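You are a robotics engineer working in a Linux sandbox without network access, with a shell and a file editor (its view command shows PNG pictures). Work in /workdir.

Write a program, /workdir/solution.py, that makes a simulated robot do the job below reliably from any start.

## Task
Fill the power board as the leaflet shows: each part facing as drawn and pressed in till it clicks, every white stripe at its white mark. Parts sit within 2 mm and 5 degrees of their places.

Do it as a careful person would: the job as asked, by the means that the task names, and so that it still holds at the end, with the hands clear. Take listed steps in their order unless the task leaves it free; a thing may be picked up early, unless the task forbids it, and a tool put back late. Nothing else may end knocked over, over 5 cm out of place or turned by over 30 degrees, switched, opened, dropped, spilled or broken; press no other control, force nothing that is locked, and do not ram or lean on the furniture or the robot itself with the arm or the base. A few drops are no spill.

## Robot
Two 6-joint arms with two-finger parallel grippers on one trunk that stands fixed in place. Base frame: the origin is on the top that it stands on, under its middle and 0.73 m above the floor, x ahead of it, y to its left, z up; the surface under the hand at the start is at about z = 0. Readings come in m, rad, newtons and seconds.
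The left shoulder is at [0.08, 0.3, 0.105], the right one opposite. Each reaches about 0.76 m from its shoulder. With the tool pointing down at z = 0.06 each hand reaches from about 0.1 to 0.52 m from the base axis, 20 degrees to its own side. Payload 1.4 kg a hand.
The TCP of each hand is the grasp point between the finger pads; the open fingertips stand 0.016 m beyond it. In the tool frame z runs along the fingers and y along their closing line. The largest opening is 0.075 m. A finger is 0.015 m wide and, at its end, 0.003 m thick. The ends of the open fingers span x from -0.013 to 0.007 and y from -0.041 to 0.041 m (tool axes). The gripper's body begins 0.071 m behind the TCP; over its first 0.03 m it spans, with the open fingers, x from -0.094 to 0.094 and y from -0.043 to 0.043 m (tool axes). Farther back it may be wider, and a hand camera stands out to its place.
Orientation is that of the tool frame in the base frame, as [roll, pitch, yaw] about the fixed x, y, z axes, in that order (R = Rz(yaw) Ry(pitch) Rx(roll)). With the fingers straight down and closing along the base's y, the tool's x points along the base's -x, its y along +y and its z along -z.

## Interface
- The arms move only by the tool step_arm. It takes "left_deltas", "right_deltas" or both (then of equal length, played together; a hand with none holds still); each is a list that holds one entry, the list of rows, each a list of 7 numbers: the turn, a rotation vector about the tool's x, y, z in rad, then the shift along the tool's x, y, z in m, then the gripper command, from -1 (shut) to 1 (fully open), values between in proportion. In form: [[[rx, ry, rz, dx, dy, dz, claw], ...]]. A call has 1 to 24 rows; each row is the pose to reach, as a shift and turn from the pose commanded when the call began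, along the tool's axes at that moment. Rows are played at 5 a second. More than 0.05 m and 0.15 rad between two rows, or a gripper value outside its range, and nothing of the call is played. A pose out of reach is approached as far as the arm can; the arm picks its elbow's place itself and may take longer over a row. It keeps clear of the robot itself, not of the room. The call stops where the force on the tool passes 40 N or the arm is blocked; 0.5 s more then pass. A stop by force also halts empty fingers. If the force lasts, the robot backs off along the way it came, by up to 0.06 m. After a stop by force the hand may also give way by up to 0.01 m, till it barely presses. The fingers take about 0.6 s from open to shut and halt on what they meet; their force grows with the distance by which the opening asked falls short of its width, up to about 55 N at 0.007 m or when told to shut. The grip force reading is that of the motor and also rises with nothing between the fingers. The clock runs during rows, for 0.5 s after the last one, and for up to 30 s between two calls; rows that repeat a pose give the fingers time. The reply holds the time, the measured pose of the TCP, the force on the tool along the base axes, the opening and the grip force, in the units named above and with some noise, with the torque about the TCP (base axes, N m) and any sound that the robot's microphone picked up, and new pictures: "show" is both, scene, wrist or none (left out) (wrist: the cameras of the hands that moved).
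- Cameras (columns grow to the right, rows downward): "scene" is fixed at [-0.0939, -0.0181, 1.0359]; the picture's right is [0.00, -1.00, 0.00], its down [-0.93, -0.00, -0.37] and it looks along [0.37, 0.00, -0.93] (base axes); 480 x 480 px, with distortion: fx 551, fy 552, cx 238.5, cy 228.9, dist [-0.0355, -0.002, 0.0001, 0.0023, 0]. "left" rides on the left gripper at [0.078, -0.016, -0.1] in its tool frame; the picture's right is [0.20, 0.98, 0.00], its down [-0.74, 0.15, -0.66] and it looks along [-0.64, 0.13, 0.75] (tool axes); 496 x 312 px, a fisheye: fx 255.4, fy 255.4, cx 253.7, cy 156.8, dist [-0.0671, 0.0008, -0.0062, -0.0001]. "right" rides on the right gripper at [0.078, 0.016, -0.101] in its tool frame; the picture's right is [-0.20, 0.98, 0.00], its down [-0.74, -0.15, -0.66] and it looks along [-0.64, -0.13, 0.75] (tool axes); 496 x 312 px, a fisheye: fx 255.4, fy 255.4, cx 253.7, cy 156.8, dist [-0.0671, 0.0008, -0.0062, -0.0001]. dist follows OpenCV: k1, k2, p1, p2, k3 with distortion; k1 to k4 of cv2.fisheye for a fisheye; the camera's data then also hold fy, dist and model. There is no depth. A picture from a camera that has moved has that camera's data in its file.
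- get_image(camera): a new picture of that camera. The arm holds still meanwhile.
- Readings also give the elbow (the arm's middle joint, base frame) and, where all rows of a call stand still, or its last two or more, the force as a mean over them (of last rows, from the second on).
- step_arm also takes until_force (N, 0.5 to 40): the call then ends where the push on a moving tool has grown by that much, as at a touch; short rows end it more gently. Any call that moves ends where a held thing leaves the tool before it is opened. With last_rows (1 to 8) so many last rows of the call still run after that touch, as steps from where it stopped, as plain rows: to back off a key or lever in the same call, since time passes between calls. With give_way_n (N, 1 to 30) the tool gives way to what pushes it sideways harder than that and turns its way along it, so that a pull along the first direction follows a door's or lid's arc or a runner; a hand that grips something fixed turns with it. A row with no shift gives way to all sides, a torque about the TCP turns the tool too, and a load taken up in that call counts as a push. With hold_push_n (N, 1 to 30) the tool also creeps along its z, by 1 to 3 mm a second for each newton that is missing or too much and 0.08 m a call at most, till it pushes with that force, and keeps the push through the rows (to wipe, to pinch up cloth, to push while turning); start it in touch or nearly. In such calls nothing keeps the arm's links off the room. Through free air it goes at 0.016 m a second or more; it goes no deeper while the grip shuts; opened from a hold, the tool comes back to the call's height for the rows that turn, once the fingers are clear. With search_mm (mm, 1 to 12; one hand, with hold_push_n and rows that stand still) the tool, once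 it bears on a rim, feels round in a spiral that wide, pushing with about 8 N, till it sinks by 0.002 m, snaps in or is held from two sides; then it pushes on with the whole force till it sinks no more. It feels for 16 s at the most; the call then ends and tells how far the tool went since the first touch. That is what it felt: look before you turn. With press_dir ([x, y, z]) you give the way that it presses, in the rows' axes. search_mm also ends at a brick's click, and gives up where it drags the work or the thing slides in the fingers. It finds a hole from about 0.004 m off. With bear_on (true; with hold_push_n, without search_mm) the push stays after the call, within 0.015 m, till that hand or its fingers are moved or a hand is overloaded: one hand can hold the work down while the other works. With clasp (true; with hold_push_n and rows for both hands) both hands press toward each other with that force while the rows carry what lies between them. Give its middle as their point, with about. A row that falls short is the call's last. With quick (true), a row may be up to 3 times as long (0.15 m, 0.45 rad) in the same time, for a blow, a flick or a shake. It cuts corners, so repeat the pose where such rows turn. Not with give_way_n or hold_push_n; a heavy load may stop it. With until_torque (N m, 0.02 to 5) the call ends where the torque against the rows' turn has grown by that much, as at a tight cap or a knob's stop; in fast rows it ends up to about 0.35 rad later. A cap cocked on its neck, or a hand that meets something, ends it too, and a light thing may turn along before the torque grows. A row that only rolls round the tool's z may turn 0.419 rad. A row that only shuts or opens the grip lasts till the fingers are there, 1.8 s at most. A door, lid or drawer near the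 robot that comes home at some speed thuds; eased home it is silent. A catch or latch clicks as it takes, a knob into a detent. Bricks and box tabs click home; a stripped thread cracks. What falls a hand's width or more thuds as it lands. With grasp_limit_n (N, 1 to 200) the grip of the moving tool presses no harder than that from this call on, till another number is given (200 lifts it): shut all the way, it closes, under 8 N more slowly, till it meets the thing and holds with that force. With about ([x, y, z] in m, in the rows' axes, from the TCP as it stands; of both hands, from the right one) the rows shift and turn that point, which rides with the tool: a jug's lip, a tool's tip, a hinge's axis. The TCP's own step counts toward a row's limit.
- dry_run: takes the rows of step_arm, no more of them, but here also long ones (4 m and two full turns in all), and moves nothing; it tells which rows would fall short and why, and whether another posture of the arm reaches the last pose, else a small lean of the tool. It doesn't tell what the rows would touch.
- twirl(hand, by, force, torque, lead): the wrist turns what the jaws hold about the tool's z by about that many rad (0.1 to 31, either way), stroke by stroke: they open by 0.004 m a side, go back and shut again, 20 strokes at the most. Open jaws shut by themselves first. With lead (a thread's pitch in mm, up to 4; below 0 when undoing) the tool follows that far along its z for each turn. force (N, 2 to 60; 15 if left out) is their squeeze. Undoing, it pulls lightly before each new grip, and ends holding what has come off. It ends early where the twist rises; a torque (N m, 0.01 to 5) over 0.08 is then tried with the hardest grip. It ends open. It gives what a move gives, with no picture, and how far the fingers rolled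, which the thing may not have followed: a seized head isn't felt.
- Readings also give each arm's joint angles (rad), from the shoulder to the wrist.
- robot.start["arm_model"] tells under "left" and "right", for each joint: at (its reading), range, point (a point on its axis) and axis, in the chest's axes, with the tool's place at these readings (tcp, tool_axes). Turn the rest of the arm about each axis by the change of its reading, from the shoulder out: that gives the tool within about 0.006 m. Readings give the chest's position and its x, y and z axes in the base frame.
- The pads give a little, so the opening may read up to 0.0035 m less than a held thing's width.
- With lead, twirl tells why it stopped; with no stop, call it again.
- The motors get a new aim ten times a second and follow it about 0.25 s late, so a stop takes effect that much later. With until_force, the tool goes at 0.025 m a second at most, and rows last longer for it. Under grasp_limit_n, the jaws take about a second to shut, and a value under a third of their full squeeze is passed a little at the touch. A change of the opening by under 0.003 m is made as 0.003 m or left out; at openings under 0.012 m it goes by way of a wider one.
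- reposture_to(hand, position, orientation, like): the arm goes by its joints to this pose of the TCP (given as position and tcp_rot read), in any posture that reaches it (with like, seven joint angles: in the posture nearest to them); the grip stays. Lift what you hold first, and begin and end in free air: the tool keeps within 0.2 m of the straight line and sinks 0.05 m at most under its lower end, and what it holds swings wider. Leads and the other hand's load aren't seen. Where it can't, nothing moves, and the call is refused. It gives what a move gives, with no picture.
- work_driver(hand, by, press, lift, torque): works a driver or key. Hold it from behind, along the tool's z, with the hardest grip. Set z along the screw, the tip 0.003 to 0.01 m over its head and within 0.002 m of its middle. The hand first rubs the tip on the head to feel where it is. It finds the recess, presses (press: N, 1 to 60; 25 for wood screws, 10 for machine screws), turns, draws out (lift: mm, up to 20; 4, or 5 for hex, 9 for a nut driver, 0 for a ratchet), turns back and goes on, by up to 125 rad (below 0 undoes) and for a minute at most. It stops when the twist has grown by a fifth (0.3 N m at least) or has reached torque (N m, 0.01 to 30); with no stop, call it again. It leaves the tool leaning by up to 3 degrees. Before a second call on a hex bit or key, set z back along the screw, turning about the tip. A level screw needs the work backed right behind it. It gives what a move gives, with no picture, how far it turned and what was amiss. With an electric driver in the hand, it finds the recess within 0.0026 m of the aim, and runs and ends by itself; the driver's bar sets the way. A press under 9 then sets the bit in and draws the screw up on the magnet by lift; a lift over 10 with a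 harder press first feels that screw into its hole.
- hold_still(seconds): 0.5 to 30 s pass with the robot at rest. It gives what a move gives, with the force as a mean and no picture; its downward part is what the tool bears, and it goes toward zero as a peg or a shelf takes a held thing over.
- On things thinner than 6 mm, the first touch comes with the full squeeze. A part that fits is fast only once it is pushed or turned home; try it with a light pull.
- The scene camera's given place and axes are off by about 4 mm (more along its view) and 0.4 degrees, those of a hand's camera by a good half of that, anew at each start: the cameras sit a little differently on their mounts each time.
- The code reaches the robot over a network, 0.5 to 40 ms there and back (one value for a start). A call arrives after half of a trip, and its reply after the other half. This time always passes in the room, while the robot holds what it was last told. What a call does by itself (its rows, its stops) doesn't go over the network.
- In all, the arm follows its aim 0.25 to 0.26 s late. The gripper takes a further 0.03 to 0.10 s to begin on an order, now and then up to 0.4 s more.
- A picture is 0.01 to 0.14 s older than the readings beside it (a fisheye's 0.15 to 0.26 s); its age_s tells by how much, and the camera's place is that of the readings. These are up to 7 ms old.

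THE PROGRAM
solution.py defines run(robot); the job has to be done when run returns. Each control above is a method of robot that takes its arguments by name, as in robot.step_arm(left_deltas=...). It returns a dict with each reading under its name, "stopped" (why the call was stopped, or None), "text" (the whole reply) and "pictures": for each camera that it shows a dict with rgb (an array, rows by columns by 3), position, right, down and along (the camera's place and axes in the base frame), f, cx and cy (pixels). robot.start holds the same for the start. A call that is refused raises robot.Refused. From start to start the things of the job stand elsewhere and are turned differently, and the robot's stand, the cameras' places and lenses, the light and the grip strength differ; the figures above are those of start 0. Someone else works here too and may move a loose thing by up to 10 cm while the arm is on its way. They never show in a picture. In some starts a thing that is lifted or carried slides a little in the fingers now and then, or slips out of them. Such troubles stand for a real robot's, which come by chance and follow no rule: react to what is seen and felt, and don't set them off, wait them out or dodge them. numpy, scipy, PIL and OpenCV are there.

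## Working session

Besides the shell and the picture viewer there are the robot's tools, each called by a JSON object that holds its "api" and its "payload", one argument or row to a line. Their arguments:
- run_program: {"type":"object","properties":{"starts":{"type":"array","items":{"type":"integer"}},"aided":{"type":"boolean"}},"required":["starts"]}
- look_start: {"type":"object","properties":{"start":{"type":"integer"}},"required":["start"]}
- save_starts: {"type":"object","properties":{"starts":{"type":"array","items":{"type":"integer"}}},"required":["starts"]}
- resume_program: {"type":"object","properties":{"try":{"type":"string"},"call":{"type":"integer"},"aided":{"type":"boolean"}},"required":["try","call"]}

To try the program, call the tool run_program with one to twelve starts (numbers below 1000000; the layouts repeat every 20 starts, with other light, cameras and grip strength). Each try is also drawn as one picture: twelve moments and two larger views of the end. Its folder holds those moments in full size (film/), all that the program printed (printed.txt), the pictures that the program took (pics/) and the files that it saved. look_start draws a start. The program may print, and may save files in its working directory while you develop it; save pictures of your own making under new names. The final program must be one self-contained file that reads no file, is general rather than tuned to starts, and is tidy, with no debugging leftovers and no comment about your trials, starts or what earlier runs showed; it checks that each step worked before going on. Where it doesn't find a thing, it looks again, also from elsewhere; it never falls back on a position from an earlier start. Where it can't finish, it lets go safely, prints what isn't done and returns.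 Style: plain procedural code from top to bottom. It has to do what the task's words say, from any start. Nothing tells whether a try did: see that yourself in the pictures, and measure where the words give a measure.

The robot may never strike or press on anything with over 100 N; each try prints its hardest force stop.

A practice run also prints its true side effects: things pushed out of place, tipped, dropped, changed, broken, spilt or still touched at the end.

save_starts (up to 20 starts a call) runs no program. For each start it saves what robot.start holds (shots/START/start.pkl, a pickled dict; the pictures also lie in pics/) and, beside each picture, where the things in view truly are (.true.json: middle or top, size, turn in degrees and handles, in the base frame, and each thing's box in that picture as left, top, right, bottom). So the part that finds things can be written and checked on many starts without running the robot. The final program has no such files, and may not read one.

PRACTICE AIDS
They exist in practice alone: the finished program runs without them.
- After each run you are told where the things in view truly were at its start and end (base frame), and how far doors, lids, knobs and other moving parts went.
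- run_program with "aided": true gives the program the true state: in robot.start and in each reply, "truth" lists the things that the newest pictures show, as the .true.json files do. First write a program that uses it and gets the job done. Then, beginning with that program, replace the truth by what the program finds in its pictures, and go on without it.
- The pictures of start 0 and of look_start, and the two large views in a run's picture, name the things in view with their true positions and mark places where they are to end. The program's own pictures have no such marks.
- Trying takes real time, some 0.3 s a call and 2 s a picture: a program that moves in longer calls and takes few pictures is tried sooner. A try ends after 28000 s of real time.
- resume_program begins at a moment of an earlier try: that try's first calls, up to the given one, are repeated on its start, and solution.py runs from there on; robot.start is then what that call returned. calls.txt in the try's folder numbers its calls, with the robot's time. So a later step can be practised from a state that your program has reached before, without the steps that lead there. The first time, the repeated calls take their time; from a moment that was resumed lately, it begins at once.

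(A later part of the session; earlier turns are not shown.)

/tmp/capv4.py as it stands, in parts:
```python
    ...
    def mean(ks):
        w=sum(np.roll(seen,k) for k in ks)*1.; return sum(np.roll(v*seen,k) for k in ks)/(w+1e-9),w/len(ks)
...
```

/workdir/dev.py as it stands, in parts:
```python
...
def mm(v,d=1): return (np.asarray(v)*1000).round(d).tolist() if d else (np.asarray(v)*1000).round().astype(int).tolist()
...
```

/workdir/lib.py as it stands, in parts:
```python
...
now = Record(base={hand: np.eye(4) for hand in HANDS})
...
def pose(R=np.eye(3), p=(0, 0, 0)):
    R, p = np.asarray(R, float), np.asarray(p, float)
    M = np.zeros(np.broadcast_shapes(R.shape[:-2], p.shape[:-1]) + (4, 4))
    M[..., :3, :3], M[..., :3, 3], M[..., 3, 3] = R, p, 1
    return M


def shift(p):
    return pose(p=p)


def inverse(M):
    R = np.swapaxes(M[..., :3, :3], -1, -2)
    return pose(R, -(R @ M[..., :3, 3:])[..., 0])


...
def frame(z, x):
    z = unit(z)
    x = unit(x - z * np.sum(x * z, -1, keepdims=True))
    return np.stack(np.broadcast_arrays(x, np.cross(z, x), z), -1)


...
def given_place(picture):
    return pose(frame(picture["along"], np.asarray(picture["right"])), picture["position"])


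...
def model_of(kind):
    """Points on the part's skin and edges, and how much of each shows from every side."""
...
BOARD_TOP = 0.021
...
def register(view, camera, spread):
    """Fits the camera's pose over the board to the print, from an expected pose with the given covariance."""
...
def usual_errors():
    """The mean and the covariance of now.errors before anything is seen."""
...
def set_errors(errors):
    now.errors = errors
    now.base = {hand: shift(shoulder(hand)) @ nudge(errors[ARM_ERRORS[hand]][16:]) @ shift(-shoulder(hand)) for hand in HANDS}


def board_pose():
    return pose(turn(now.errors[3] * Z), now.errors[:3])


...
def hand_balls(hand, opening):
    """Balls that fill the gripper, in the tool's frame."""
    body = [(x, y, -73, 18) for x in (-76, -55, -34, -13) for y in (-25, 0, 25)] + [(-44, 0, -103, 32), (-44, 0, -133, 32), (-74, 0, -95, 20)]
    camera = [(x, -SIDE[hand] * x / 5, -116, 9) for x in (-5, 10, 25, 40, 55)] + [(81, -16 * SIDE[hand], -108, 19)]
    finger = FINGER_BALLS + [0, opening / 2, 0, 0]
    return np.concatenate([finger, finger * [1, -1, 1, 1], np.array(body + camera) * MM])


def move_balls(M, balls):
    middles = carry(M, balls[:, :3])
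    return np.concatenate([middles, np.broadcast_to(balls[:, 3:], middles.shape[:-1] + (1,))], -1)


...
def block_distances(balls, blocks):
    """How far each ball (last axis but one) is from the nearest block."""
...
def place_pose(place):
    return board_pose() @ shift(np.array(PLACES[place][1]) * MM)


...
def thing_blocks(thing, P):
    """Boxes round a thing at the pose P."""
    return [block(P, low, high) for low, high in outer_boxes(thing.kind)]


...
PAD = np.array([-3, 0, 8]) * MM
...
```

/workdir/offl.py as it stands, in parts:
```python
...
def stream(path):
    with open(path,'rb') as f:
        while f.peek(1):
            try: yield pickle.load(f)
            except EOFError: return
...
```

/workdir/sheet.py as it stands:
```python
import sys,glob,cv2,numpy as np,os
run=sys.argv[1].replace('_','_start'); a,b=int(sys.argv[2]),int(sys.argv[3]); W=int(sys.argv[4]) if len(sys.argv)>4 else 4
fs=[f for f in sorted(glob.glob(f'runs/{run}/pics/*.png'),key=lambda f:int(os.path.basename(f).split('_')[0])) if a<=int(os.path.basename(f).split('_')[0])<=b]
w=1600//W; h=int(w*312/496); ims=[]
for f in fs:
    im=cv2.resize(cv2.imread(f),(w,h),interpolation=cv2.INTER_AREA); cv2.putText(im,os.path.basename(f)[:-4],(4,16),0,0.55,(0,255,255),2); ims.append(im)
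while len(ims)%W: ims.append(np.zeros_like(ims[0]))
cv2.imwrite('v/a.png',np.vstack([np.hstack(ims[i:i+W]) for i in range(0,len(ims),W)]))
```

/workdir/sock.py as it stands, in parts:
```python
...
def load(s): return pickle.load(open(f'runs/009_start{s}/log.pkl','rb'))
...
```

```bash
cd /workdir; python sheet.py 041_218 439 545 4; sed -n 400,440p runs/041_start218/calls.txt | awk '{print $1,$2,substr($4,1,4)}' | tr '\n' ';'; for n in 450 452 470 472 492 494 513 515 535 537; do python - <<EOF
import json; j=json.load(open('/workdir/runs/041_start218/pics/${n}_left.json')); print($n,j['position'],j['along'],j['right'])
EOF
done; cat src/50_grasps.py
```

```text
400 612.5 step;401 613.8 step;402 615.8 step;403 617.1 step;404 618.8 step;405 618.8 get_;406 621.4 step;407 621.4 get_;408 622.9 step;409 624.4 step;410 626.0 step;411 626.7 repo;412 628.3 step;413 629.6 step;414 631.4 step;415 631.4 get_;416 633.2 step;417 634.6 step;418 637.1 step;419 637.1 get_;420 641.2 step;421 642.6 step;422 644.1 step;423 646.0 step;424 646.0 get_;425 648.8 step;426 648.8 get_;427 651.1 step;428 652.3 step;429 653.0 step;430 654.3 step;431 655.8 step;432 656.5 step;433 658.5 step;434 659.3 repo;435 661.8 step;436 661.8 get_;437 663.7 step;438 666.0 step;439 668.0 step;440 668.0 get_;450 [0.1576, 0.3097, 0.2113] [0.3243, 0.1121, -0.9393] [-0.1487, 0.9866, 0.0664]
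452 [0.1509, 0.313, 0.1651] [0.3553, 0.0734, -0.9319] [-0.0778, 0.9958, 0.0488]
470 [0.168, 0.2828, 0.212] [0.1559, 0.2549, -0.9543] [0.007, 0.9659, 0.2591]
472 [0.1634, 0.2866, 0.166] [0.1454, 0.2523, -0.9567] [0.0074, 0.9666, 0.2561]
492 [0.122, 0.194, 0.1642] [0.2774, 0.6903, -0.6683] [-0.6587, 0.6431, 0.3907]
494 [0.1009, 0.2022, 0.1301] [0.2797, 0.688, -0.6697] [-0.6581, 0.6452, 0.388]
513 [0.1446, 0.2875, 0.2135] [0.1994, 0.4466, -0.8723] [-0.5618, 0.7814, 0.2717]
515 [0.1462, 0.2868, 0.1563] [0.2003, 0.4482, -0.8712] [-0.5604, 0.7818, 0.2734]
535 [0.1356, 0.2393, 0.195] [0.1953, 0.2306, -0.9533] [-0.4805, 0.8698, 0.1119]
537 [0.1338, 0.2392, 0.1676] [0.1954, 0.2445, -0.9498] [-0.4998, 0.8581, 0.1181]


# ---------------------------------------------------------------- choosing grasps

# Where a part can be gripped: the closing axis, the part's width along it, and the middle and half size of the faces (mm).
GRIPS = {
    "fuse": [(0, 10.2, (0, 0, 5), (0, 17, 0)), (1, 38, (0, 0, 5), (3.5, 0, 3.5))],
    "relay": [(0, 16, (0, 0, 11), (0, 14.5, 11)), (1, 29, (0, 0, 11), (8, 0, 11))],
    "terminal block": [(0, 16, (0, 0, 10), (0, 16, 10)), (1, 32, (0, 0, 10), (8, 0, 10))],
    "choke": [(0, 12, (0, 0, 19), (0, 11, 12)), (1, 32, (0, 0, 1.5), (9, 0, 1.5)), (1, 29.2, (0, 0, 18.3), (5, 0, 0))],
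    "transformer": [(0, 30, (0, 0, 20.5), (0, 11, 8)), (1, 42, (0, 0, 19), (8, 0, 19))],
    "control card": [(0, 11.6, (-5, 0, 29), (0, 16, 10)), (1, 32, (-7, 0, 29), (5, 0, 10)), (1, 54, (0, 0, 20), (0, 0, 20)),
                     (2, 40, (0, 0, 20), (0, 26, 0))],
    "rectifier": [(0, 20, (4, 0, 32), (0, 25, 8)), (1, 50, (4, 0, 20), (10, 0, 20))],
    "capacitor": [(1, 35, (0, 0, 25), (0, 0, 24))],
}
PAD = np.array([-3, 0, 8]) * MM
# A fuse is held by its ends and set on its clips, this high over its place; the fingers don't fit any deeper.
THROAT = 0.0049


def depth_in_pad(points):
    """How far inside the outline of a finger's pad points of the tool's frame lie."""
    x, z = points[..., 0], points[..., 2]
    return np.minimum.reduce([0.016 - z, 0.006 - x, 0.87 * (x + 0.011) - 0.45 * (z - 0.016), z + 0.016, x + 0.02])


def hold_of(faces, T):
    """How firmly pads hold the faces with the tool at T (part's frame): the spread of the points that they surely cover."""
    points = inverse(T)[:, None, :3] @ np.concatenate([faces, np.ones(faces.shape[:-1] + (1,))], -1)[..., None]
    points = points[..., 0][..., [0, 1, 2]]
    weight = np.clip(depth_in_pad(points) / 0.004, 0, 1)
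    total = weight.sum(1) + 1e-9
    middle = (weight[..., None] * points).sum(1) / total[:, None]
    spread = np.sqrt((weight * ((points - middle[:, None])[..., [0, 2]] ** 2).sum(-1)).sum(1) / total)
    return spread * np.minimum(np.sort(weight, 1)[:, -2], 1)


def pick_from(options, keep):
    return Record(**{key: value[keep] for key, value in vars(options).items()})


def joined(sets):
    return Record(**{key: np.concatenate([vars(options)[key] for options in sets]) for key in vars(sets[0])})


def gripper_balls(hand, G, openings):
    """The gripper's balls for a stack of tool poses and openings."""
    shut, wide = hand_balls(hand, 0), hand_balls(hand, 1)
    balls = shut + np.asarray(openings)[:, None, None] * (wide - shut)
    return np.concatenate([balls[..., :3] @ np.swapaxes(G[:, :3, :3], 1, 2) + G[:, None, :3, 3], balls[..., 3:]], -1)


@cache
def grasps_of(kind):
    """Tool poses T in the part's frame at which it can be held, with the width, the faces and the firmness of each."""
    model, sets = model_of(kind), []
    for axis, width, middle, half in GRIPS[kind]:
        middle, half, closing = np.array(middle) * MM, np.array(half) * MM, np.eye(3)[axis]
        counts = np.where(half > 0, 7 if (half > 0).sum() == 2 else 49, 1)
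        faces = middle + np.stack(grid(*[np.linspace(-h, h, n) for h, n in zip(half, counts)]), -1)
        spots = middle + np.stack(grid(*[np.linspace(-1, 1, 2 * int(h / 0.0055 + 0.5) + 1) * max(h - 0.002, 0) for h in half]), -1)
        tilt, flip, spot = grid(np.arange(36) * np.pi / 18, (1, -1), np.arange(len(spots)))
        z = turns(axis, tilt) @ -(X if axis == 2 else Z)
        R = frame(z, np.cross(flip[:, None] * closing, z))
        T = pose(R, spots[spot] - R @ (PAD + 0.005 * Z * (kind == "fuse")))
        hold = hold_of(faces, T)
        balls = gripper_balls("left", T, np.full(len(T), width * MM + 0.003))
        keep = (hold > 0.002) & (block_distances(balls, thing_blocks(model, np.eye(4))).min(1) > 0)
        for spin in pose(turns(2, np.arange(12 if kind == "capacitor" else 1) * np.pi / 12)):
            sets.append(Record(T=spin @ T[keep], width=np.full(keep.sum(), width * MM), hold=hold[keep], cost=np.zeros(keep.sum()),
                               faces=np.broadcast_to(np.float32(carry(spin, faces)), (keep.sum(), 49, 3))))
    return joined(sets)


def likenesses(kind):
    """Poses, in a part's frame, in which it looks and works the same."""
    about = shift([0, 0, 0.005]) @ pose(turns(1, np.arange(36) * np.pi / 18)) @ shift([0, 0, -0.005]) if kind == "fuse" else np.eye(4)[None]
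    return np.concatenate([about, about @ pose(turns(2, np.pi))]) if kind in ("fuse", "choke") else about


def posture_cost(q):
    """Grows as the joints near their limits or the elbow straightens."""
    room = np.minimum(q - LIMITS[:, 0], LIMITS[:, 1] - q) - [0, 0, 0.25, 0, 0, 0]
    return (np.clip(1 - room / 0.25, 0, 3) ** 2).sum(-1)


def reachable(hand, G, back, margin=0.05):
    """Which tool poses the arm can take, and also that far back along the tool and that far up."""
    return np.all([within_limits(joints_for(hand, M), margin) for M in (G, G @ shift(-back * Z), shift(back * Z) @ G)], 0)


def arm_room(hand, q, blocks, opening=0.05):
    """The room to spare between the arm itself and the blocks, and between the hand and the robot."""
    return np.minimum(block_distances(arm_balls(hand, q)[:, 2:], blocks).min(1) - 0.012, self_room(hand, q, opening) - 0.002)


def weak_cost(hold):
    return np.clip(1 - hold / 0.0045, 0, 1) ** 2 * 8


def shunned(hand, thing, T):
    """A cost for tool poses, in the part's frame, that lie near those which have failed."""
    cost = np.zeros(len(T))
    for failed in (inverse(F) @ T for who, F in thing.failures if who == hand):
        cost += 8 * np.exp((np.trace(failed[:, :3, :3], axis1=1, axis2=2) - 3) / 0.25 - (failed[:, :3, 3] ** 2).sum(1) / 0.02 ** 2)
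    return cost


def fittings(hand, thing, place, grasps, slack=0):
    """Those of the grasps with which the hand can press the part into its place, the best first. Slack eases the margins."""
    sets, blocks, target = [], all_blocks(but=thing), place_pose(place)
    if thing.kind == "fuse":
        grasps, target = pick_from(grasps, grasps.width > 0.03), target @ shift(THROAT * Z)
    for same in likenesses(thing.kind):
        G = target @ same @ grasps.T
        options = pick_from(Record(**vars(grasps) | {"G": G, "same": np.broadcast_to(same, G.shape)}), G[:, 2, 2] < -np.cos(0.56 + 0.12 * slack))
        sets.append(pick_from(options, reachable(hand, options.G, 0.03 - 0.015 * slack, 0.06 - 0.04 * slack)))
    options = joined(sets)
    if len(options.G) == 0:
        return options
    q = joints_for(hand, options.G)
    room = block_distances(gripper_balls(hand, options.G, options.width + 0.005), blocks).min(1)
    under = carry(inverse(options.T), np.array([[0, 0, thing.model.high[2] / 2]]))[:, 0] - PAD
    lever = np.linalg.norm((options.G[:, :2, :3] @ under[..., None])[..., 0], axis=1)
    options.cost = options.cost + (np.arccos(-options.G[:, 2, 2].clip(-1, 1)) / 0.35) ** 2 + posture_cost(q) + weak_cost(options.hold) \
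        + (lever / 0.005) ** 2 + 4 * np.clip(1 - room / 0.004, 0, 2) ** 2 + shunned(hand, thing, options.T)
    options = pick_from(options, (room > (-0.003 if thing.kind == "fuse" else 0.0005) - 0.003 * slack) & (arm_room(hand, q, blocks) > -0.006 * slack))
    return pick_from(options, np.argsort(options.cost))


def pickings(hand, thing, P):
    """The grasps with which the hand can take up the part from the pose P, the best first."""
    grasps, blocks = grasps_of(thing.kind), all_blocks(but=thing)
    G = P @ grasps.T
    grasps = pick_from(grasps, (G[:, 2, 2] < -np.cos(0.85)) & (abs(G[:, 2, 1]) < (0.14 if thing.kind == "capacitor" else 0.5)))
    k, lean = grid(np.arange(len(grasps.T)), np.radians([0, -6, 6, -12, 12, -18, 18]))
    options = pick_from(grasps, k)
    options.lean, options.G = lean, P @ options.T @ shift(PAD) @ pose(turns(0, lean)) @ shift(-PAD)
    options = pick_from(options, reachable(hand, options.G, 0.03))
    if len(options.G) == 0:
        return options
    options.opening = np.minimum(options.width + 0.014, WIDEST)
    for _ in range(2):
        room = block_distances(gripper_balls(hand, options.G, options.opening)[:, :2 * len(FINGER_BALLS)], blocks).min(1)
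        back = shift(-np.clip(0.0015 - room, 0, 0.01)[:, None] * Z)
        options.G, options.T = options.G @ back, options.T @ back
    options.hold = hold_of(options.faces, options.T @ shift(-abs(np.sin(options.lean) * options.width / 2)[:, None] * Z))
    options = pick_from(options, options.hold > 0.0012)
    if len(options.G) == 0:
        return options
    q = joints_for(hand, options.G)
    sweep = [gripper_balls(hand, options.G @ shift(-back * Z), opening) for back, opening in ((0, options.width), (0, options.opening), (0.012, options.opening), (0.025, options.opening))]
    room = block_distances(np.concatenate(sweep, 1), blocks).min(1)
    spare = np.minimum(*[arm_room(hand, joints_for(hand, G), blocks, options.opening.max()) for G in (options.G, options.G @ shift(-0.025 * Z))])
    lever = np.linalg.norm((carry(options.G, PAD[None])[:, 0] - carry(P, thing.model.middle))[:, :2], axis=1)
    options.cost = (np.arccos(-options.G[:, 2, 2].clip(-1, 1)) / 0.6) ** 2 + (options.lean * options.width / 0.004) ** 2 + posture_cost(q) \
        + weak_cost(options.hold) + (lever / 0.015) ** 2 + 12 * np.clip(1 - spare / 0.015, 0, 1) ** 2 + shunned(hand, thing, options.T)
    options.approach = inverse(P) @ options.G
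    options = pick_from(options, (room > 0.0005) & within_limits(q) & (spare > 0))
    return pick_from(options, np.argsort(options.cost))


def varied(options, count):
    """The best of the options that differ from one another."""
    left, kept = np.arange(len(options.T)), []
    while len(left) and len(kept) < count:
        kept.append(left[0])
        D = inverse(options.T[left[0]]) @ options.T[left] @ shift(PAD)
        left = left[(np.trace(D[:, :3, :3], axis1=1, axis2=2) < 2.93) | (np.linalg.norm(D[:, :3, 3] - PAD, axis=1) > 0.003)]
    return pick_from(options, np.array(kept, int))


def room_between(giver, gives, takes):
    """The room between the two grippers while one takes the part from the other, for each pair of grasps."""
    a = [gripper_balls(giver, gives.T @ shift(-back * Z), gives.width + wider) for back, wider in ((0, 0), (0, 0.008))]
    b = [gripper_balls(OTHER[giver], takes.T @ shift(-back * Z), takes.width + wider) for back, wider in ((0, 0.012), (0, 0))]
    return np.array([np.minimum(ball_distance(a[0][i], b[0]), ball_distance(a[1][i], b[1])) for i in range(len(gives.T))])


def meeting(giver, thing, give, take, blocks):
    """The cost and the part's pose for handing it over with these two tool poses; None where the arms cannot meet."""
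    taker, count = OTHER[giver], 12000
    R = Rotation.random(count, random_state=now.chance).as_matrix()
    R = R[((R @ give[:3, 2])[:, 2] < 0.1) & ((R @ take[:3, 2])[:, 2] < 0.1)]
    P = pose(R, now.chance.uniform([0.17, -0.15, 0.11], [0.4, 0.15, 0.24], (len(R), 3)) - R @ thing.model.middle)
    cost = 15 * P[:, 2, 3] + 5 * abs(P[:, 0, 3] - 0.22)
    for hand, T in ((giver, give), (taker, take), (giver, give @ shift(-0.04 * Z)), (taker, take @ shift(-0.04 * Z))):
        q = joints_for(hand, P @ T)
        keep = within_limits(q, 0.1)
        P, cost = P[keep], (cost + posture_cost(q) / 2 + 0.2 * abs(q[:, 4] - np.pi / 2))[keep]
    for k in np.argsort(cost)[:40]:
        qa, qb = (joints_for(hand, P[k] @ T @ shift(np.array([0, -0.04])[:, None] * Z)) for hand, T in ((giver, give), (taker, take)))
        if min(clearance(giver, qa, blocks, arm_balls(taker, qb[0])).min(), clearance(taker, qb, blocks, arm_balls(giver, qa[0])).min()) > 0.018:
            return cost[k], P[k]
    return None


def pair_costs(room, slack=0):
    return np.where(room > 0.002 - 0.003 * slack, 6 * np.clip(1 - room / 0.008, 0, 2) ** 2, np.inf)


def best_pair(giver, thing, gives, takes, slack=0):
    """The cheapest way of handing the part over from one of the first grasps to one of the second; None where there is none."""
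    gives, takes = varied(gives, 30), varied(takes, 50 if len(gives.T) > 1 else 200)
    if len(gives.T) == 0 or len(takes.T) == 0:
        return None
    cost = gives.cost[:, None] + takes.cost + pair_costs(room_between(giver, gives, takes), slack)
    for _ in range(6):
        i, j = np.unravel_index(cost.argmin(), cost.shape)
        if np.isinf(cost[i, j]):
            break
        met = meeting(giver, thing, gives.T[i], takes.T[j], all_blocks(but=thing))
        if met:
            return Record(cost=cost[i, j] + met[0], grasp=pick_from(gives, i), take=pick_from(takes, j), P=met[1])
        cost[np.ix_(*[np.einsum("nij,ij->n", o.T[:, :3, :3], o.T[k, :3, :3]) > 2.8 for o, k in ((gives, i), (takes, j))])] = np.inf
    return None


def stopovers(hand, thing, takes):
    """Grasps from which the hand can give the part back to one of the other hand's grasps, the best first."""
    grasps, takes = grasps_of(thing.kind), varied(takes, 8)
    firm = np.flatnonzero(grasps.hold > 0.7 * np.median(grasps.hold))
    options = pick_from(grasps, now.chance.permutation(firm)[:300 if len(takes.T) else 0])
    if len(options.T):
        options.cost = weak_cost(options.hold) + shunned(hand, thing, options.T) \
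            + (takes.cost[:, None] + pair_costs(room_between(OTHER[hand], takes, options))).min(0)
    return pick_from(options, np.argsort(options.cost))


def way_on(hand, thing, place, grasps, slack=0):
    """The cheapest way to the place from one of this hand's grasps: straight, by the other hand, or there and back.
    None where there is none. A fuse is too small to be handed over."""
    if len(grasps.T) == 0 or thing.kind != PLACES[place][0]:
        return None
    direct = fittings(hand, thing, place, grasps, slack)
    ways = [Record(cost=direct.cost[0], grasp=pick_from(direct, 0), take=None)] if len(direct.T) else []
    for fitter, toll, enough in ((OTHER[hand], 3, 8 + 8 * slack), (hand, 8, 16 + 8 * slack)):
        if thing.kind != "fuse" and all(way.cost > enough for way in ways):
            takes = fittings(fitter, thing, place, grasps_of(thing.kind))
            way = best_pair(hand, thing, grasps, stopovers(OTHER[hand], thing, takes) if fitter == hand else takes, slack)
            ways += [Record(**vars(way) | {"cost": way.cost + toll})] if way else []
    return min(ways, key=lambda way: way.cost, default=None)


def shove_ways(thing):
    """The shifts along the bench that a part has room for, each with a measure of how easy it is to take up afterwards."""
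    P, blocks, ways = pose_of(thing), all_blocks(but=thing)[1:], []
    axis = P[:3, {"fuse": 1, "capacitor": 2}.get(thing.kind, 0)]
    rolls = thing.kind in ("fuse", "capacitor") and abs(axis[2]) < 0.5
    headings = np.arctan2(axis[1], axis[0]) + (np.add(*grid((0, np.pi), (-0.25, 0, 0.25))) if rolls else np.arange(12) * np.pi / 6)
    for heading, length in zip(*grid(headings, (0.03, 0.055))):
        way = length * turn(heading * Z)[:, 0]
        points = carry(shift(np.linspace(0, 1, 7)[:, None] * way) @ P, thing.model.edge[::3])
        room = block_distances(np.insert(points, 3, 0, -1), blocks).min(1)
        if room.min() > min(room[0], 0) - 0.002:
            ease = sum(np.exp(-pickings(hand, thing, shift(way) @ P).cost / 4).sum() for hand in HANDS)
            ways.append((np.log(0.1 + ease) - 15 * length + now.chance.normal(0, 0.3), way))
    return ways


def on_tiptoe(spots):
    """Tool poses, leant and turned by chance, at which the shut fingertips rest on the spots."""
    roll, pitch, spin = now.chance.uniform([-0.7, -0.7, 0], [0.7, 0.7, 2 * np.pi], (len(spots), 3)).T
    R = turns(0, roll) @ turns(1, pitch) @ np.diag([-1, 1, -1]) @ turns(2, spin)
    tips = move_balls(pose(R), FINGER_BALLS[:3] * [1, 0, 1, 1])
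    return pose(R, spots - tips[:, :, :3].mean(1) * [1, 1, 0] - (tips[..., 2] - tips[..., 3]).min(1)[:, None] * Z)


def shove_starts(thing, way, on_top, count=600):
    """Tool poses at which the shut fingertips rest on top of the part, or stand low down and 4 mm behind it."""
    P, middle = pose_of(thing), middle_of(thing)
    G = on_tiptoe(np.tile(middle * [1, 1, 0], (count, 1)))
    if on_top:
        above = middle + 0.1 * Z
        return shift((above[2] - paints_along(thing.model, shift(-above) @ P, unit(np.stack(grid((-3, 0, 3), (-3, 0, 3), [-100]), -1)))[1].min()) * Z) @ G
    G = shift(max(middle[2] - 0.009, on_ground(middle[None])[0, 2] + 0.003) * Z) @ G
    for _ in range(10):
        room = block_distances(gripper_balls("left", G, np.zeros(count)), thing_blocks(thing, P)).min(1)
        G = shift(-np.maximum(0.004 - room, 0)[:, None] * unit(way)) @ G
    return G


def best_shove(thing):
    """How a hand can bring the part into the open: by a push from behind, or less surely by drawing it by its top. None where neither will do."""
    blocks, choices = all_blocks(but=thing), [(ease - 2.5 * on_top, way, on_top) for ease, way in shove_ways(thing) for on_top in (False, True)]
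    for _, way, on_top in sorted(choices, key=lambda choice: -choice[0]):
        G = shove_starts(thing, way, on_top)
        for hand in sorted(HANDS, key=lambda hand: -SIDE[hand] * middle_of(thing)[1]):
            cost = (np.arccos(-G[:, 2, 2]) / 0.3) ** 2
            for stage in (shift(0.025 * Z) @ G, G, shift(way / 2) @ G, shift(way) @ G):
                q, room = joints_for(hand, stage), block_distances(gripper_balls(hand, stage, np.zeros(len(G))), blocks).min(1)
                spare = np.where(within_limits(q), np.minimum(arm_room(hand, q, blocks, 0), room - 0.001), -1)
                cost = np.where(spare > 0, cost + posture_cost(q) / 3 + 3 * np.clip(1 - spare / 0.01, 0, 1), np.inf)
            if np.isfinite(cost.min()):
                return Record(hand=hand, G=G[cost.argmin()], way=way, on_top=on_top)
    return None


def pad_under(thing):
    """The pad in which the pins of an upright part stick; None where there is none."""
    P, pads = pose_of(thing), [pad for pad in now.things if pad.kind not in GRIPS]
    pads = [pad for pad in pads if (abs(carry(inverse(pose_of(pad)), P[:3, 3])) < pad.model.high + [0.01, 0.01, 0.004]).all()]
    return pads[0] if pads and P[2, 2] > 0.9 and thing.kind != "fuse" else None


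def pinnings(hand, pad, thing):
    """Tool poses at which the shut fingertips hold the pad down while the other hand draws the part out of it, with the arm's balls there."""
    P, half = pose_of(pad), pad.model.high[:2]
    spots, pulled = now.chance.uniform(0.015 - half, half - 0.015, (20000, 2)), carry(inverse(P), middle_of(thing))[:2]
    lever = np.maximum((half + pulled) / (half + spots), (half - pulled) / (half - spots)).max(1)
    G = on_tiptoe(carry(P, np.insert(spots, 2, pad.model.high[2], 1)))
    options = pick_from(Record(G=G, cost=10 * lever + (np.arccos(-G[:, 2, 2]) / 0.6) ** 2), np.flatnonzero(reachable(hand, G, 0.035) & (lever < 2.2))[:800])
    if len(options.G):
        down, up = joints_for(hand, options.G), joints_for(hand, shift(0.035 * Z) @ options.G)
        options.cost, options.balls = options.cost + posture_cost(down) / 2, np.concatenate([body_balls(hand, q, 0) for q in (down, up)], 1)
        options = pick_from(options, np.minimum(*[clearance(hand, q, all_blocks(but=pad), None, 0) for q in (down, up)]) > 0.003)
    return options


def pinning_costs(options, holder, G, width):
    """The cost of each of the pinnings while the other hand pulls from the tool pose G."""
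    lifted = joints_for(holder, shift(np.array([0, 0.025, 0.05])[:, None] * Z) @ G)
    taken = np.concatenate([body_balls(holder, q, width) for q in lifted if np.isfinite(q).all()])
    return np.where(ball_distance(options.balls, taken) > 0.03, options.cost, np.inf) if len(options.G) else np.array([np.inf])


def with_pinning(hand, thing, grasps):
    """The grasps; for a part that sticks in a pad, those which leave the other hand room to hold the pad down."""
    pad = pad_under(thing)
    if pad is None or len(grasps.T) == 0:
        return grasps
    options, grasps = pinnings(OTHER[hand], pad, thing), pick_from(grasps, now.chance.permutation(len(grasps.T))[:100])
    grasps.cost = grasps.cost / 2 + [pinning_costs(options, hand, G, width).min() for G, width in zip(grasps.G, grasps.width)]
    return pick_from(grasps, np.argsort(grasps.cost)[:np.isfinite(grasps.cost).sum()])
```

View /workdir/v/a.png

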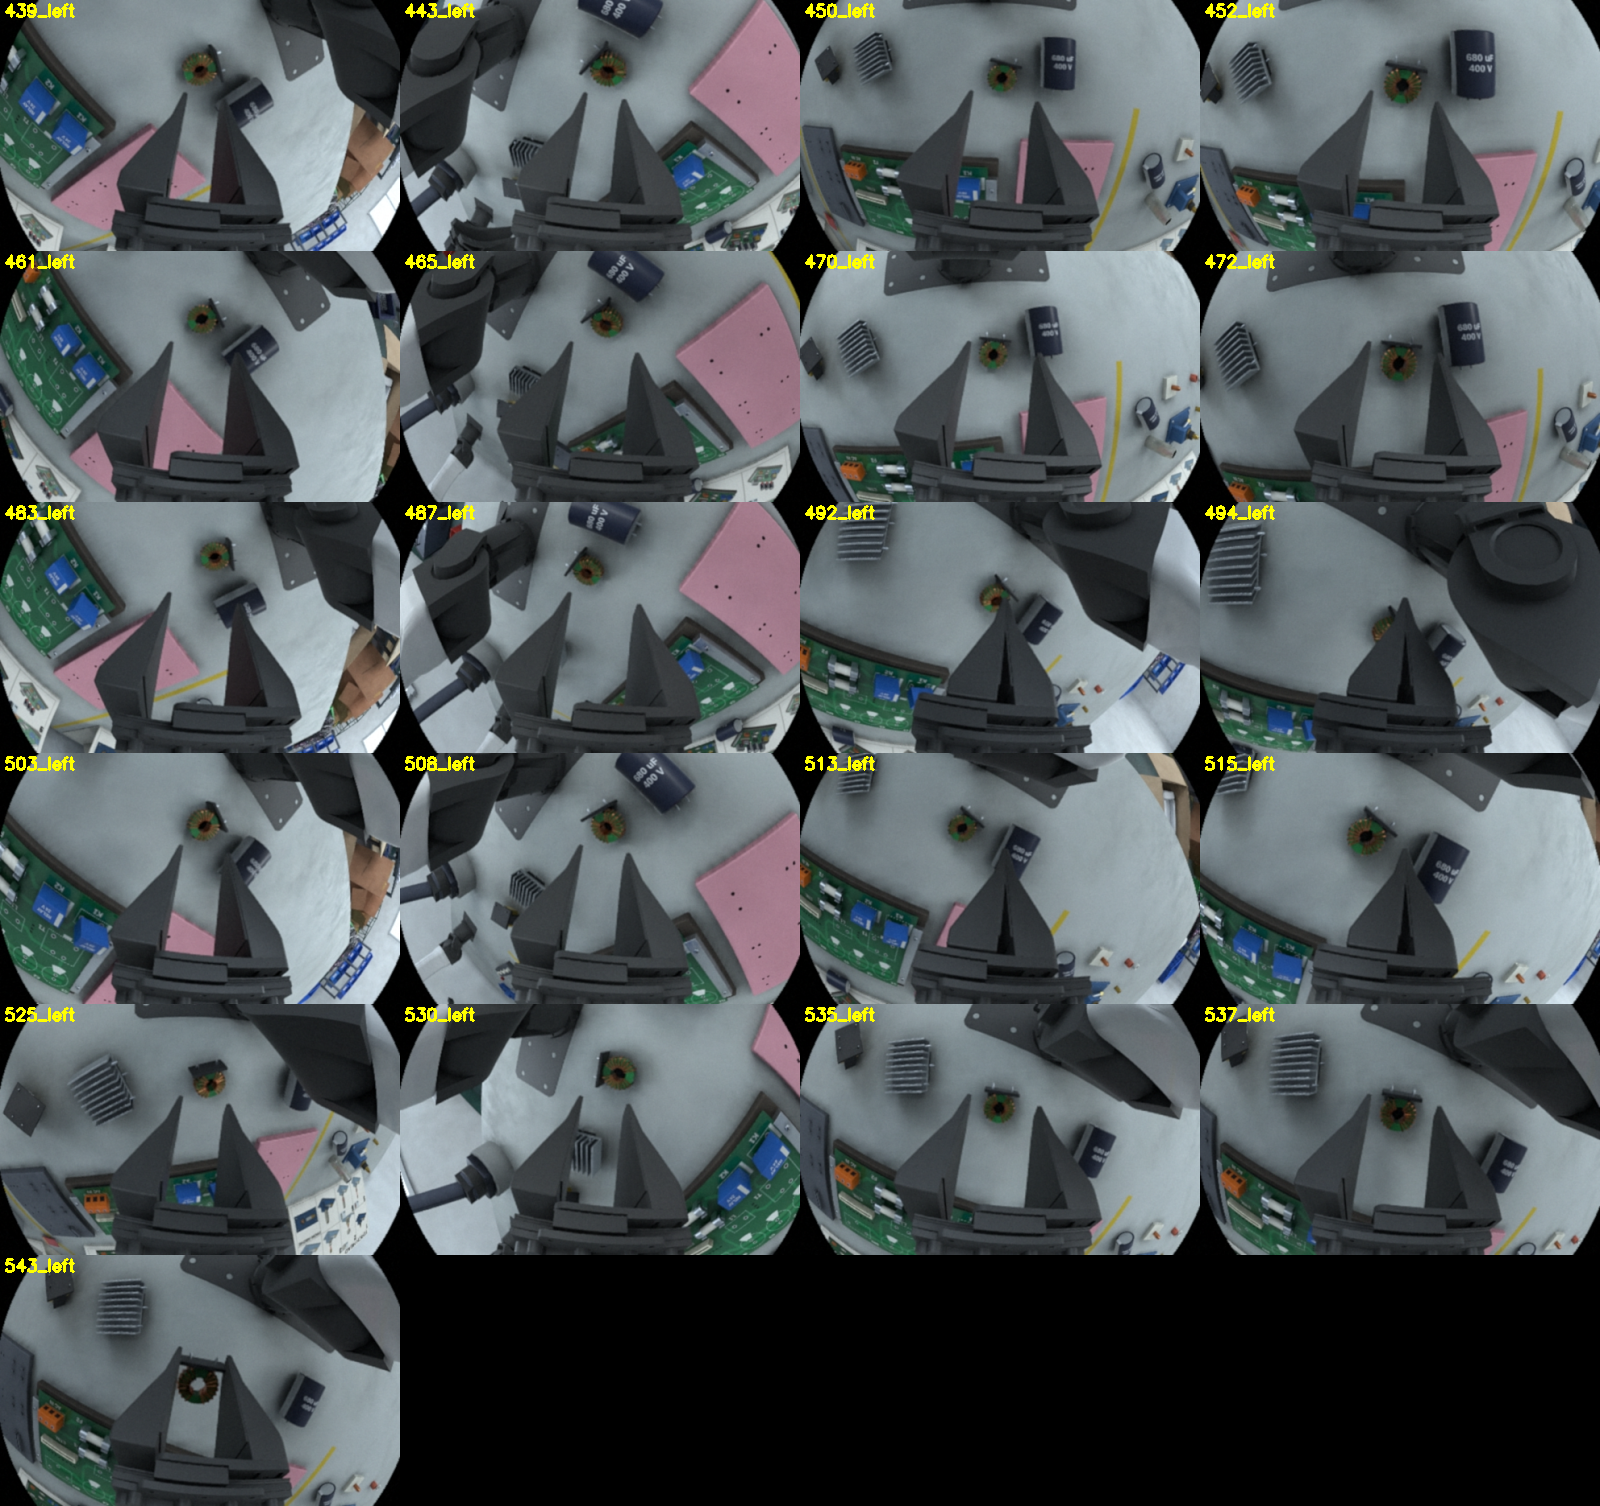

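```bash
cd /workdir; cat src/40_things.py | head -90; cat > /tmp/k2.py <<'EOF'
from dev import *
import lib,json
run='041_start218'
now.chance=np.random.default_rng(0); e,_=usual_errors(); e[:4]=.35,.2,BOARD_TOP,0; set_errors(e); now.things=[]
mount=pose(frame(np.array([-0.64,0.13,0.75]),np.array([0.2,0.98,0])),[0.078,-0.016,-0.1])
for n in (450,452,470,472,492,494,513,515,535,537):
    f=f'runs/{run}/pics/{n}_left.png'
    j=json.load(open(f[:-4]+'.json')); rgb=cv2.imread(f)[...,::-1].astype(np.float32)
    v=Record(hand='left',lens=j,rgb=rgb,grey=rgb[...,:2].mean(-1),camera=given_place(j),marks=0); v.free=np.ones(rgb.shape[:2],np.float32)
    cam,_,_,m=register(v,inverse(board_pose())@v.camera,np.diag([0.04]*3+[0.012]*3)**2)
    G=(board_pose()@cam if m>=12 else v.camera)@inverse(mount)
    bl=thing_blocks(model_of('relay'),place_pose(2))
    out=[]
    for d in (0,.025):
        b=move_balls(G@shift(d*Z),hand_balls('left',.046)); r=block_distances(b,bl); out.append((mm(r.min()),mm(hand_balls('left',.046)[r.argmin()],0)))
    print(n,m,'tool',mm(G[:3,3],0),'z',G[:3,2].round(2),'x',G[:3,0].round(2),out, 'read-vs-seen',mm((v.camera@inverse(mount))[:3,3]-G[:3,3],0))
EOF
PYTHONPATH=.:$PYTHONPATH python /tmp/k2.py
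```

```text
# ---------------------------------------------------------------- what is known of the things on the bench

# The parts in the leaflet's order, with the place (mm, board frame) of the middle of each one's underside.
PLACES = [("fuse", (-34, -12, 3.5)), ("fuse", (-61, -12, 3.5)), ("relay", (-53, 87, 0)), ("relay", (-53, 44, 0)),
          ("terminal block", (-55, -78, 0)), ("choke", (-2, 8, 0)), ("transformer", (-4, 75, 0)), ("control card", (-8, -66, 3.5)),
          ("rectifier", (49, -72, 0)), ("capacitor", (49, 83, 0)), ("capacitor", (49, 38, 0)), ("capacitor", (49, -7, 0))]
SOCKETS = [((x - dx, -12 - dy, 0), (x + dx, -12 + dy, top)) for x in (-34, -61) for dx, dy, top in ((7, 18, 13), (3, 22, 10.5))] \
    + [((-13, -97.5, 0), (-3, -34.5, 11))]


def place_pose(place):
    return board_pose() @ shift(np.array(PLACES[place][1]) * MM)


def new_thing(kind, P):
    return Record(kind=kind, model=model_of(kind), pose=inverse(board_pose()) @ P, hand=None, place=None, failures=[], setbacks=0, fumbles=0,
                  shoves=0, clearness=None, odds=np.zeros(len(flips_of(kind))))


def seated(thing, place):
    thing.place, thing.pose = place, inverse(board_pose()) @ place_pose(place)


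def pose_of(thing):
    """A thing's pose in the base frame. thing.pose is given in the frame of the hand that holds it, else of the board."""
    return (true_tool(thing.hand) if thing.hand else board_pose()) @ thing.pose


def middle_of(thing):
    return carry(pose_of(thing), thing.model.middle)


def load_balls(hand):
    thing = now.held[hand]
    if thing is None:
        return []
    half = (thing.model.high - thing.model.low) / 2
    radius = min(half.min() + 0.002, 0.012)
    spots = np.stack(grid(*[np.linspace(-1, 1, int(h / radius + 0.8)) * max(h - 0.7 * radius, 0) for h in half]), -1)
    return move_balls(thing.pose, np.c_[thing.model.middle + spots, np.full(len(spots), radius)])


def thing_blocks(thing, P):
    """Boxes round a thing at the pose P."""
    return [block(P, low, high) for low, high in outer_boxes(thing.kind)]


@cache
def outer_boxes(kind):
    """The corners of a box round each main piece of a thing or, where it has many, round those of each paint."""
    main = [(paint, points) for paint, points in SHAPES[kind] if np.ptp(points, axis=0).min() > 1.5 or np.ptp(points, axis=0).max() > 30]
    if len(main) > 3:
        main = [(paint, np.concatenate([points for its, points in main if its == paint])) for paint in dict(main)]
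    return [(points.min(0), points.max(0)) for _, points in main]


def all_blocks(but=None):
    blocks = fixed_blocks() + [block(board_pose(), *corners) for corners in SOCKETS] + now.unseen
    return blocks + [b for thing in now.things if thing is not but and not thing.hand for b in thing_blocks(thing, pose_of(thing))]


def spread_about(model, P, angles, shifts):
    """The covariance along a part's axes of doubts that are given along the base's axes, about the part's middle."""
    A = carry_nudge(shift(-carry(P, model.middle)) @ P)
    return A @ np.diag(np.r_[np.broadcast_to(angles, 3), np.broadcast_to(shifts, 3)] ** 2) @ A.T


def joint_likeness(views, model, poses, stride=1):
    """The mean likeness over the pictures that have the part in sight."""
    scores, shares = np.array([likeness(view, model, poses, stride) for view in views]).swapaxes(0, 1)
    return scores.sum(0) / np.maximum(shares.mean(1).sum(), 0.8)


450 0 tool [194, 324, 89] z [-0.37  0.01 -0.93] x [-0.93  0.04  0.37] [(53.79999923706055, [-74, -35, -49, 12]), (34.0, [-74, -35, -49, 12])] read-vs-seen [0, 0, 0]
452 0 tool [191, 322, 44] z [-0.34  0.02 -0.94] x [-0.93  0.11  0.34] [(15.600000381469727, [-74, -35, -49, 12]), (6.5, [-76, -25, -73, 18])] read-vs-seen [0, 0, 0]
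470 0 tool [182, 316, 89] z [-0.53  0.22 -0.82] x [-0.83  0.06  0.56] [(35.900001525878906, [-74, -35, -49, 12]), (27.5, [-76, -25, -73, 18])] read-vs-seen [0, 0, 0]
472 0 tool [176, 319, 43] z [-0.54  0.22 -0.81] x [-0.82  0.06  0.56] [(1.600000023841858, [-76, 0, -73, 18]), (0.6000000238418579, [-74, 0, -95, 20])] read-vs-seen [0, 0, 0]
492 41 tool [151, 279, 82] z [-0.26  0.3  -0.92] x [-0.87 -0.48  0.09] [(66.9000015258789, [-74, -35, -49, 12]), (55.0, [-74, -35, -49, 12])] read-vs-seen [3, 1, -7]
494 23 tool [130, 286, 48] z [-0.26  0.3  -0.92] x [-0.87 -0.48  0.09] [(62.0, [-74, -35, -49, 12]), (59.29999923706055, [-76, -25, -73, 18])] read-vs-seen [3, 2, -7]
513 43 tool [164, 341, 106] z [-0.39  0.04 -0.92] x [-0.87 -0.36  0.35] [(68.0, [-44, 0, -103, 32]), (62.900001525878906, [-74, -35, -49, 12])] read-vs-seen [2, 1, -6]
515 36 tool [165, 340, 50] z [-0.39  0.04 -0.92] x [-0.87 -0.36  0.35] [(35.20000076293945, [-74, -35, -49, 12]), (37.099998474121094, [-76, -25, -73, 18])] read-vs-seen [2, 2, -7]
535 21 tool [154, 268, 78] z [-0.43 -0.11 -0.9 ] x [-0.88 -0.19  0.44] [(53.5, [-74, -35, -49, 12]), (44.29999923706055, [-76, -25, -73, 18])] read-vs-seen [2, -2, -6]
537 0 tool [154, 268, 45] z [-0.41 -0.11 -0.91] x [-0.85 -0.32  0.42] [(29.700000762939453, [-76, -25, -73, 18]), (26.299999237060547, [-76, -25, -73, 18])] read-vs-seen [0, 0, 0]
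```

```bash
cd /workdir; cat > /tmp/k3.py <<'EOF'
from offl import *
import glob,collections
R=collections.defaultdict(list)
for d in sorted(glob.glob('runs/039_start*')+glob.glob('runs/035_start*')):
    for i,v in enumerate(stream(d+'/views.pkl')):
        if v['tool'] is None: continue
        fitted=[(k,P,p) for k,P,h,p in v['things'] if p is not None and not h]
        if not fitted: continue
        tag=v['tag']
        if not any(w in tag for w in('pick','seek','press','insert','shove')): continue
        if tag.startswith('hold_look/pick'): continue
        hb=hand_balls(v['hand'],.035); rear=np.linalg.norm(hb[:,:3]-PAD,axis=1)>.05
        G=v['tool']@shift((0.025 if tag.startswith(('pick','shove')) else 0)*Z)
        if 'seek' in tag: G=shift(-.006*Z)@G
        r=[(block_distances(move_balls(G,hb[rear]),thing_blocks(Record(kind=k),P)).min(),p) for k,P,p in fitted]
        held=[k for k,P,h,p in v['things'] if h]
        R[tag.split('/')[0] if not tag.startswith('hold_look') else tag].append((min(r)[0],min(r)[1],d[-12:],i,held))
for t,L in R.items():
    a=np.array([x[0] for x in L]); print(t,len(a),'<5,10,15,20:',[(a<k/1000).sum() for k in(5,10,15,20)])
    for x in sorted(L)[:8]: print('    ',round(float(x[0])*1000,1),*x[1:])
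EOF
time PYTHONPATH=.:$PYTHONPATH python /tmp/k3.py; cat src/47_finding.py | sed -n '/^def on_ground/,/^def /p;/^def examine/,/^def /p;/^def refute/,/^def /p;/^def missing/,/^def /p'
```

```text
pick 429 <5,10,15,20: [np.int64(1), np.int64(6), np.int64(9), np.int64(19)]
     3.5 3 035_start152 257 []
     6.1 1 039_start163 85 []
     7.2 9 039_start163 198 []
     9.6 10 035_start150 237 []
     9.7 5 035_start147 184 []
     9.8 9 039_start174 257 []
     12.2 1 035_start150 109 []
     12.7 7 039_start166 219 []
hold_look/insert 572 <5,10,15,20: [np.int64(0), np.int64(0), np.int64(0), np.int64(1)]
     15.7 10 039_start166 226 ['transformer']
     23.2 11 039_start161 369 ['rectifier']
     23.4 9 039_start161 401 ['capacitor']
     24.3 8 035_start156 308 ['capacitor']
     24.6 5 035_start152 177 ['transformer']
     27.7 9 035_start148 253 ['capacitor']
     28.3 5 039_start174 163 ['transformer']
     28.5 10 039_start167 213 ['capacitor']
hold_look/seek_and_press 584 <5,10,15,20: [np.int64(1), np.int64(2), np.int64(18), np.int64(61)]
     2.8 10 039_start166 232 ['transformer']
     6.5 10 039_start166 228 ['transformer']
     13.0 11 039_start161 383 ['rectifier']
     13.4 11 039_start161 385 ['rectifier']
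     13.5 11 039_start161 381 ['rectifier']
     13.7 11 039_start161 379 ['rectifier']
     13.8 11 039_start161 371 ['rectifier']
     13.9 11 039_start161 377 ['rectifier']
press_on_top 16 <5,10,15,20: [np.int64(0), np.int64(0), np.int64(0), np.int64(0)]
     43.8 0 035_start156 54 []
     45.6 0 035_start146 58 []
     46.1 0 039_start169 55 []
     46.2 0 035_start152 45 []
     46.6 0 035_start149 47 []
     46.7 0 039_start165 47 []
     48.1 0 039_start166 54 []
     48.7 0 039_start163 49 []
hold_look/press 440 <5,10,15,20: [np.int64(0), np.int64(1), np.int64(2), np.int64(30)]
     6.1 10 039_start166 234 ['transformer']
     10.9 10 039_start166 230 ['transformer']
     16.8 9 039_start161 408 ['capacitor']
     17.8 11 039_start161 384 ['rectifier']
     17.8 10 035_start150 247 ['capacitor']
     17.9 11 039_start161 386 ['rectifier']
     18.4 11 039_start161 380 ['rectifier']
     18.4 5 035_start152 181 ['transformer']
shove 18 <5,10,15,20: [np.int64(0), np.int64(1), np.int64(3), np.int64(4)]
     7.5 10 039_start163 194 []
     12.7 10 039_start163 230 []
     12.9 4 035_start149 97 []
     19.0 1 039_start169 93 []
     27.6 10 039_start163 193 []
     38.5 10 039_start163 229 []
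     38.7 4 035_start149 96 []
     44.0 1 039_start169 92 []
def on_ground(spots):
    """The spots, set on the bench or on the pad or board that is there."""
    tops = [(board_pose(), (0.079, 0.121), BOARD_TOP)] + [(pose_of(t), t.model.high[:2], 0.012) for t in now.things if t.kind not in GRIPS]
    return np.c_[spots[:, :2], np.max([top * (abs(carry(inverse(P), spots)[:, :2]) < half).all(1) for P, half, top in tops], 0)]


def sharpness(view, spots):
def missing(kind):
    return max(sum(name == kind for name, _ in PLACES), 1) - sum(thing.kind == kind for thing in now.things)


def settle_on(thing, views, P):
def refute(thing):
    """Notes that what was taken for a thing has not proved to be one."""
    now.phantoms.append((thing.kind, middle_of(thing)))
    lose(thing)


def times_refuted(kind, spot):
def examine(thing):
    """Looks at a loose thing from two sides and fits it anew, or notes that it is not there."""
    spot, earlier, views, score = middle_of(thing), [], [], 0
    for hand in [HANDS[int(spot[1] < 0)]] * 4 + [HANDS[int(spot[1] >= 0)]] * 2:
        G = vantage(hand, spot[None], np.ones(1), earlier, 0.14)[0] if len(views) < 2 else None
        if G is not None and reach(hand, G):
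            earlier.append(true_joints(hand))
            view = look(hand)
            view.depth = depth_image(view, view.balls, fixed_blocks()[1:] + blocks_in(view, thing))
            views += [view] * int(likeness(view, thing.model, pose_of(thing)[None])[1][0] > 0.6)
    if views:
        score, P = locate(views, thing.kind, on_ground(spot[None])[0], thing)
    if score > max(0.45 - 0.05 * times_refuted(thing.kind, spot), 0.3):
        thing.clearness = score
        settle_on(thing, views, P)
    else:
        refute(thing)
real	0m5.630s
user	0m3.869s
sys	0m1.753s
```

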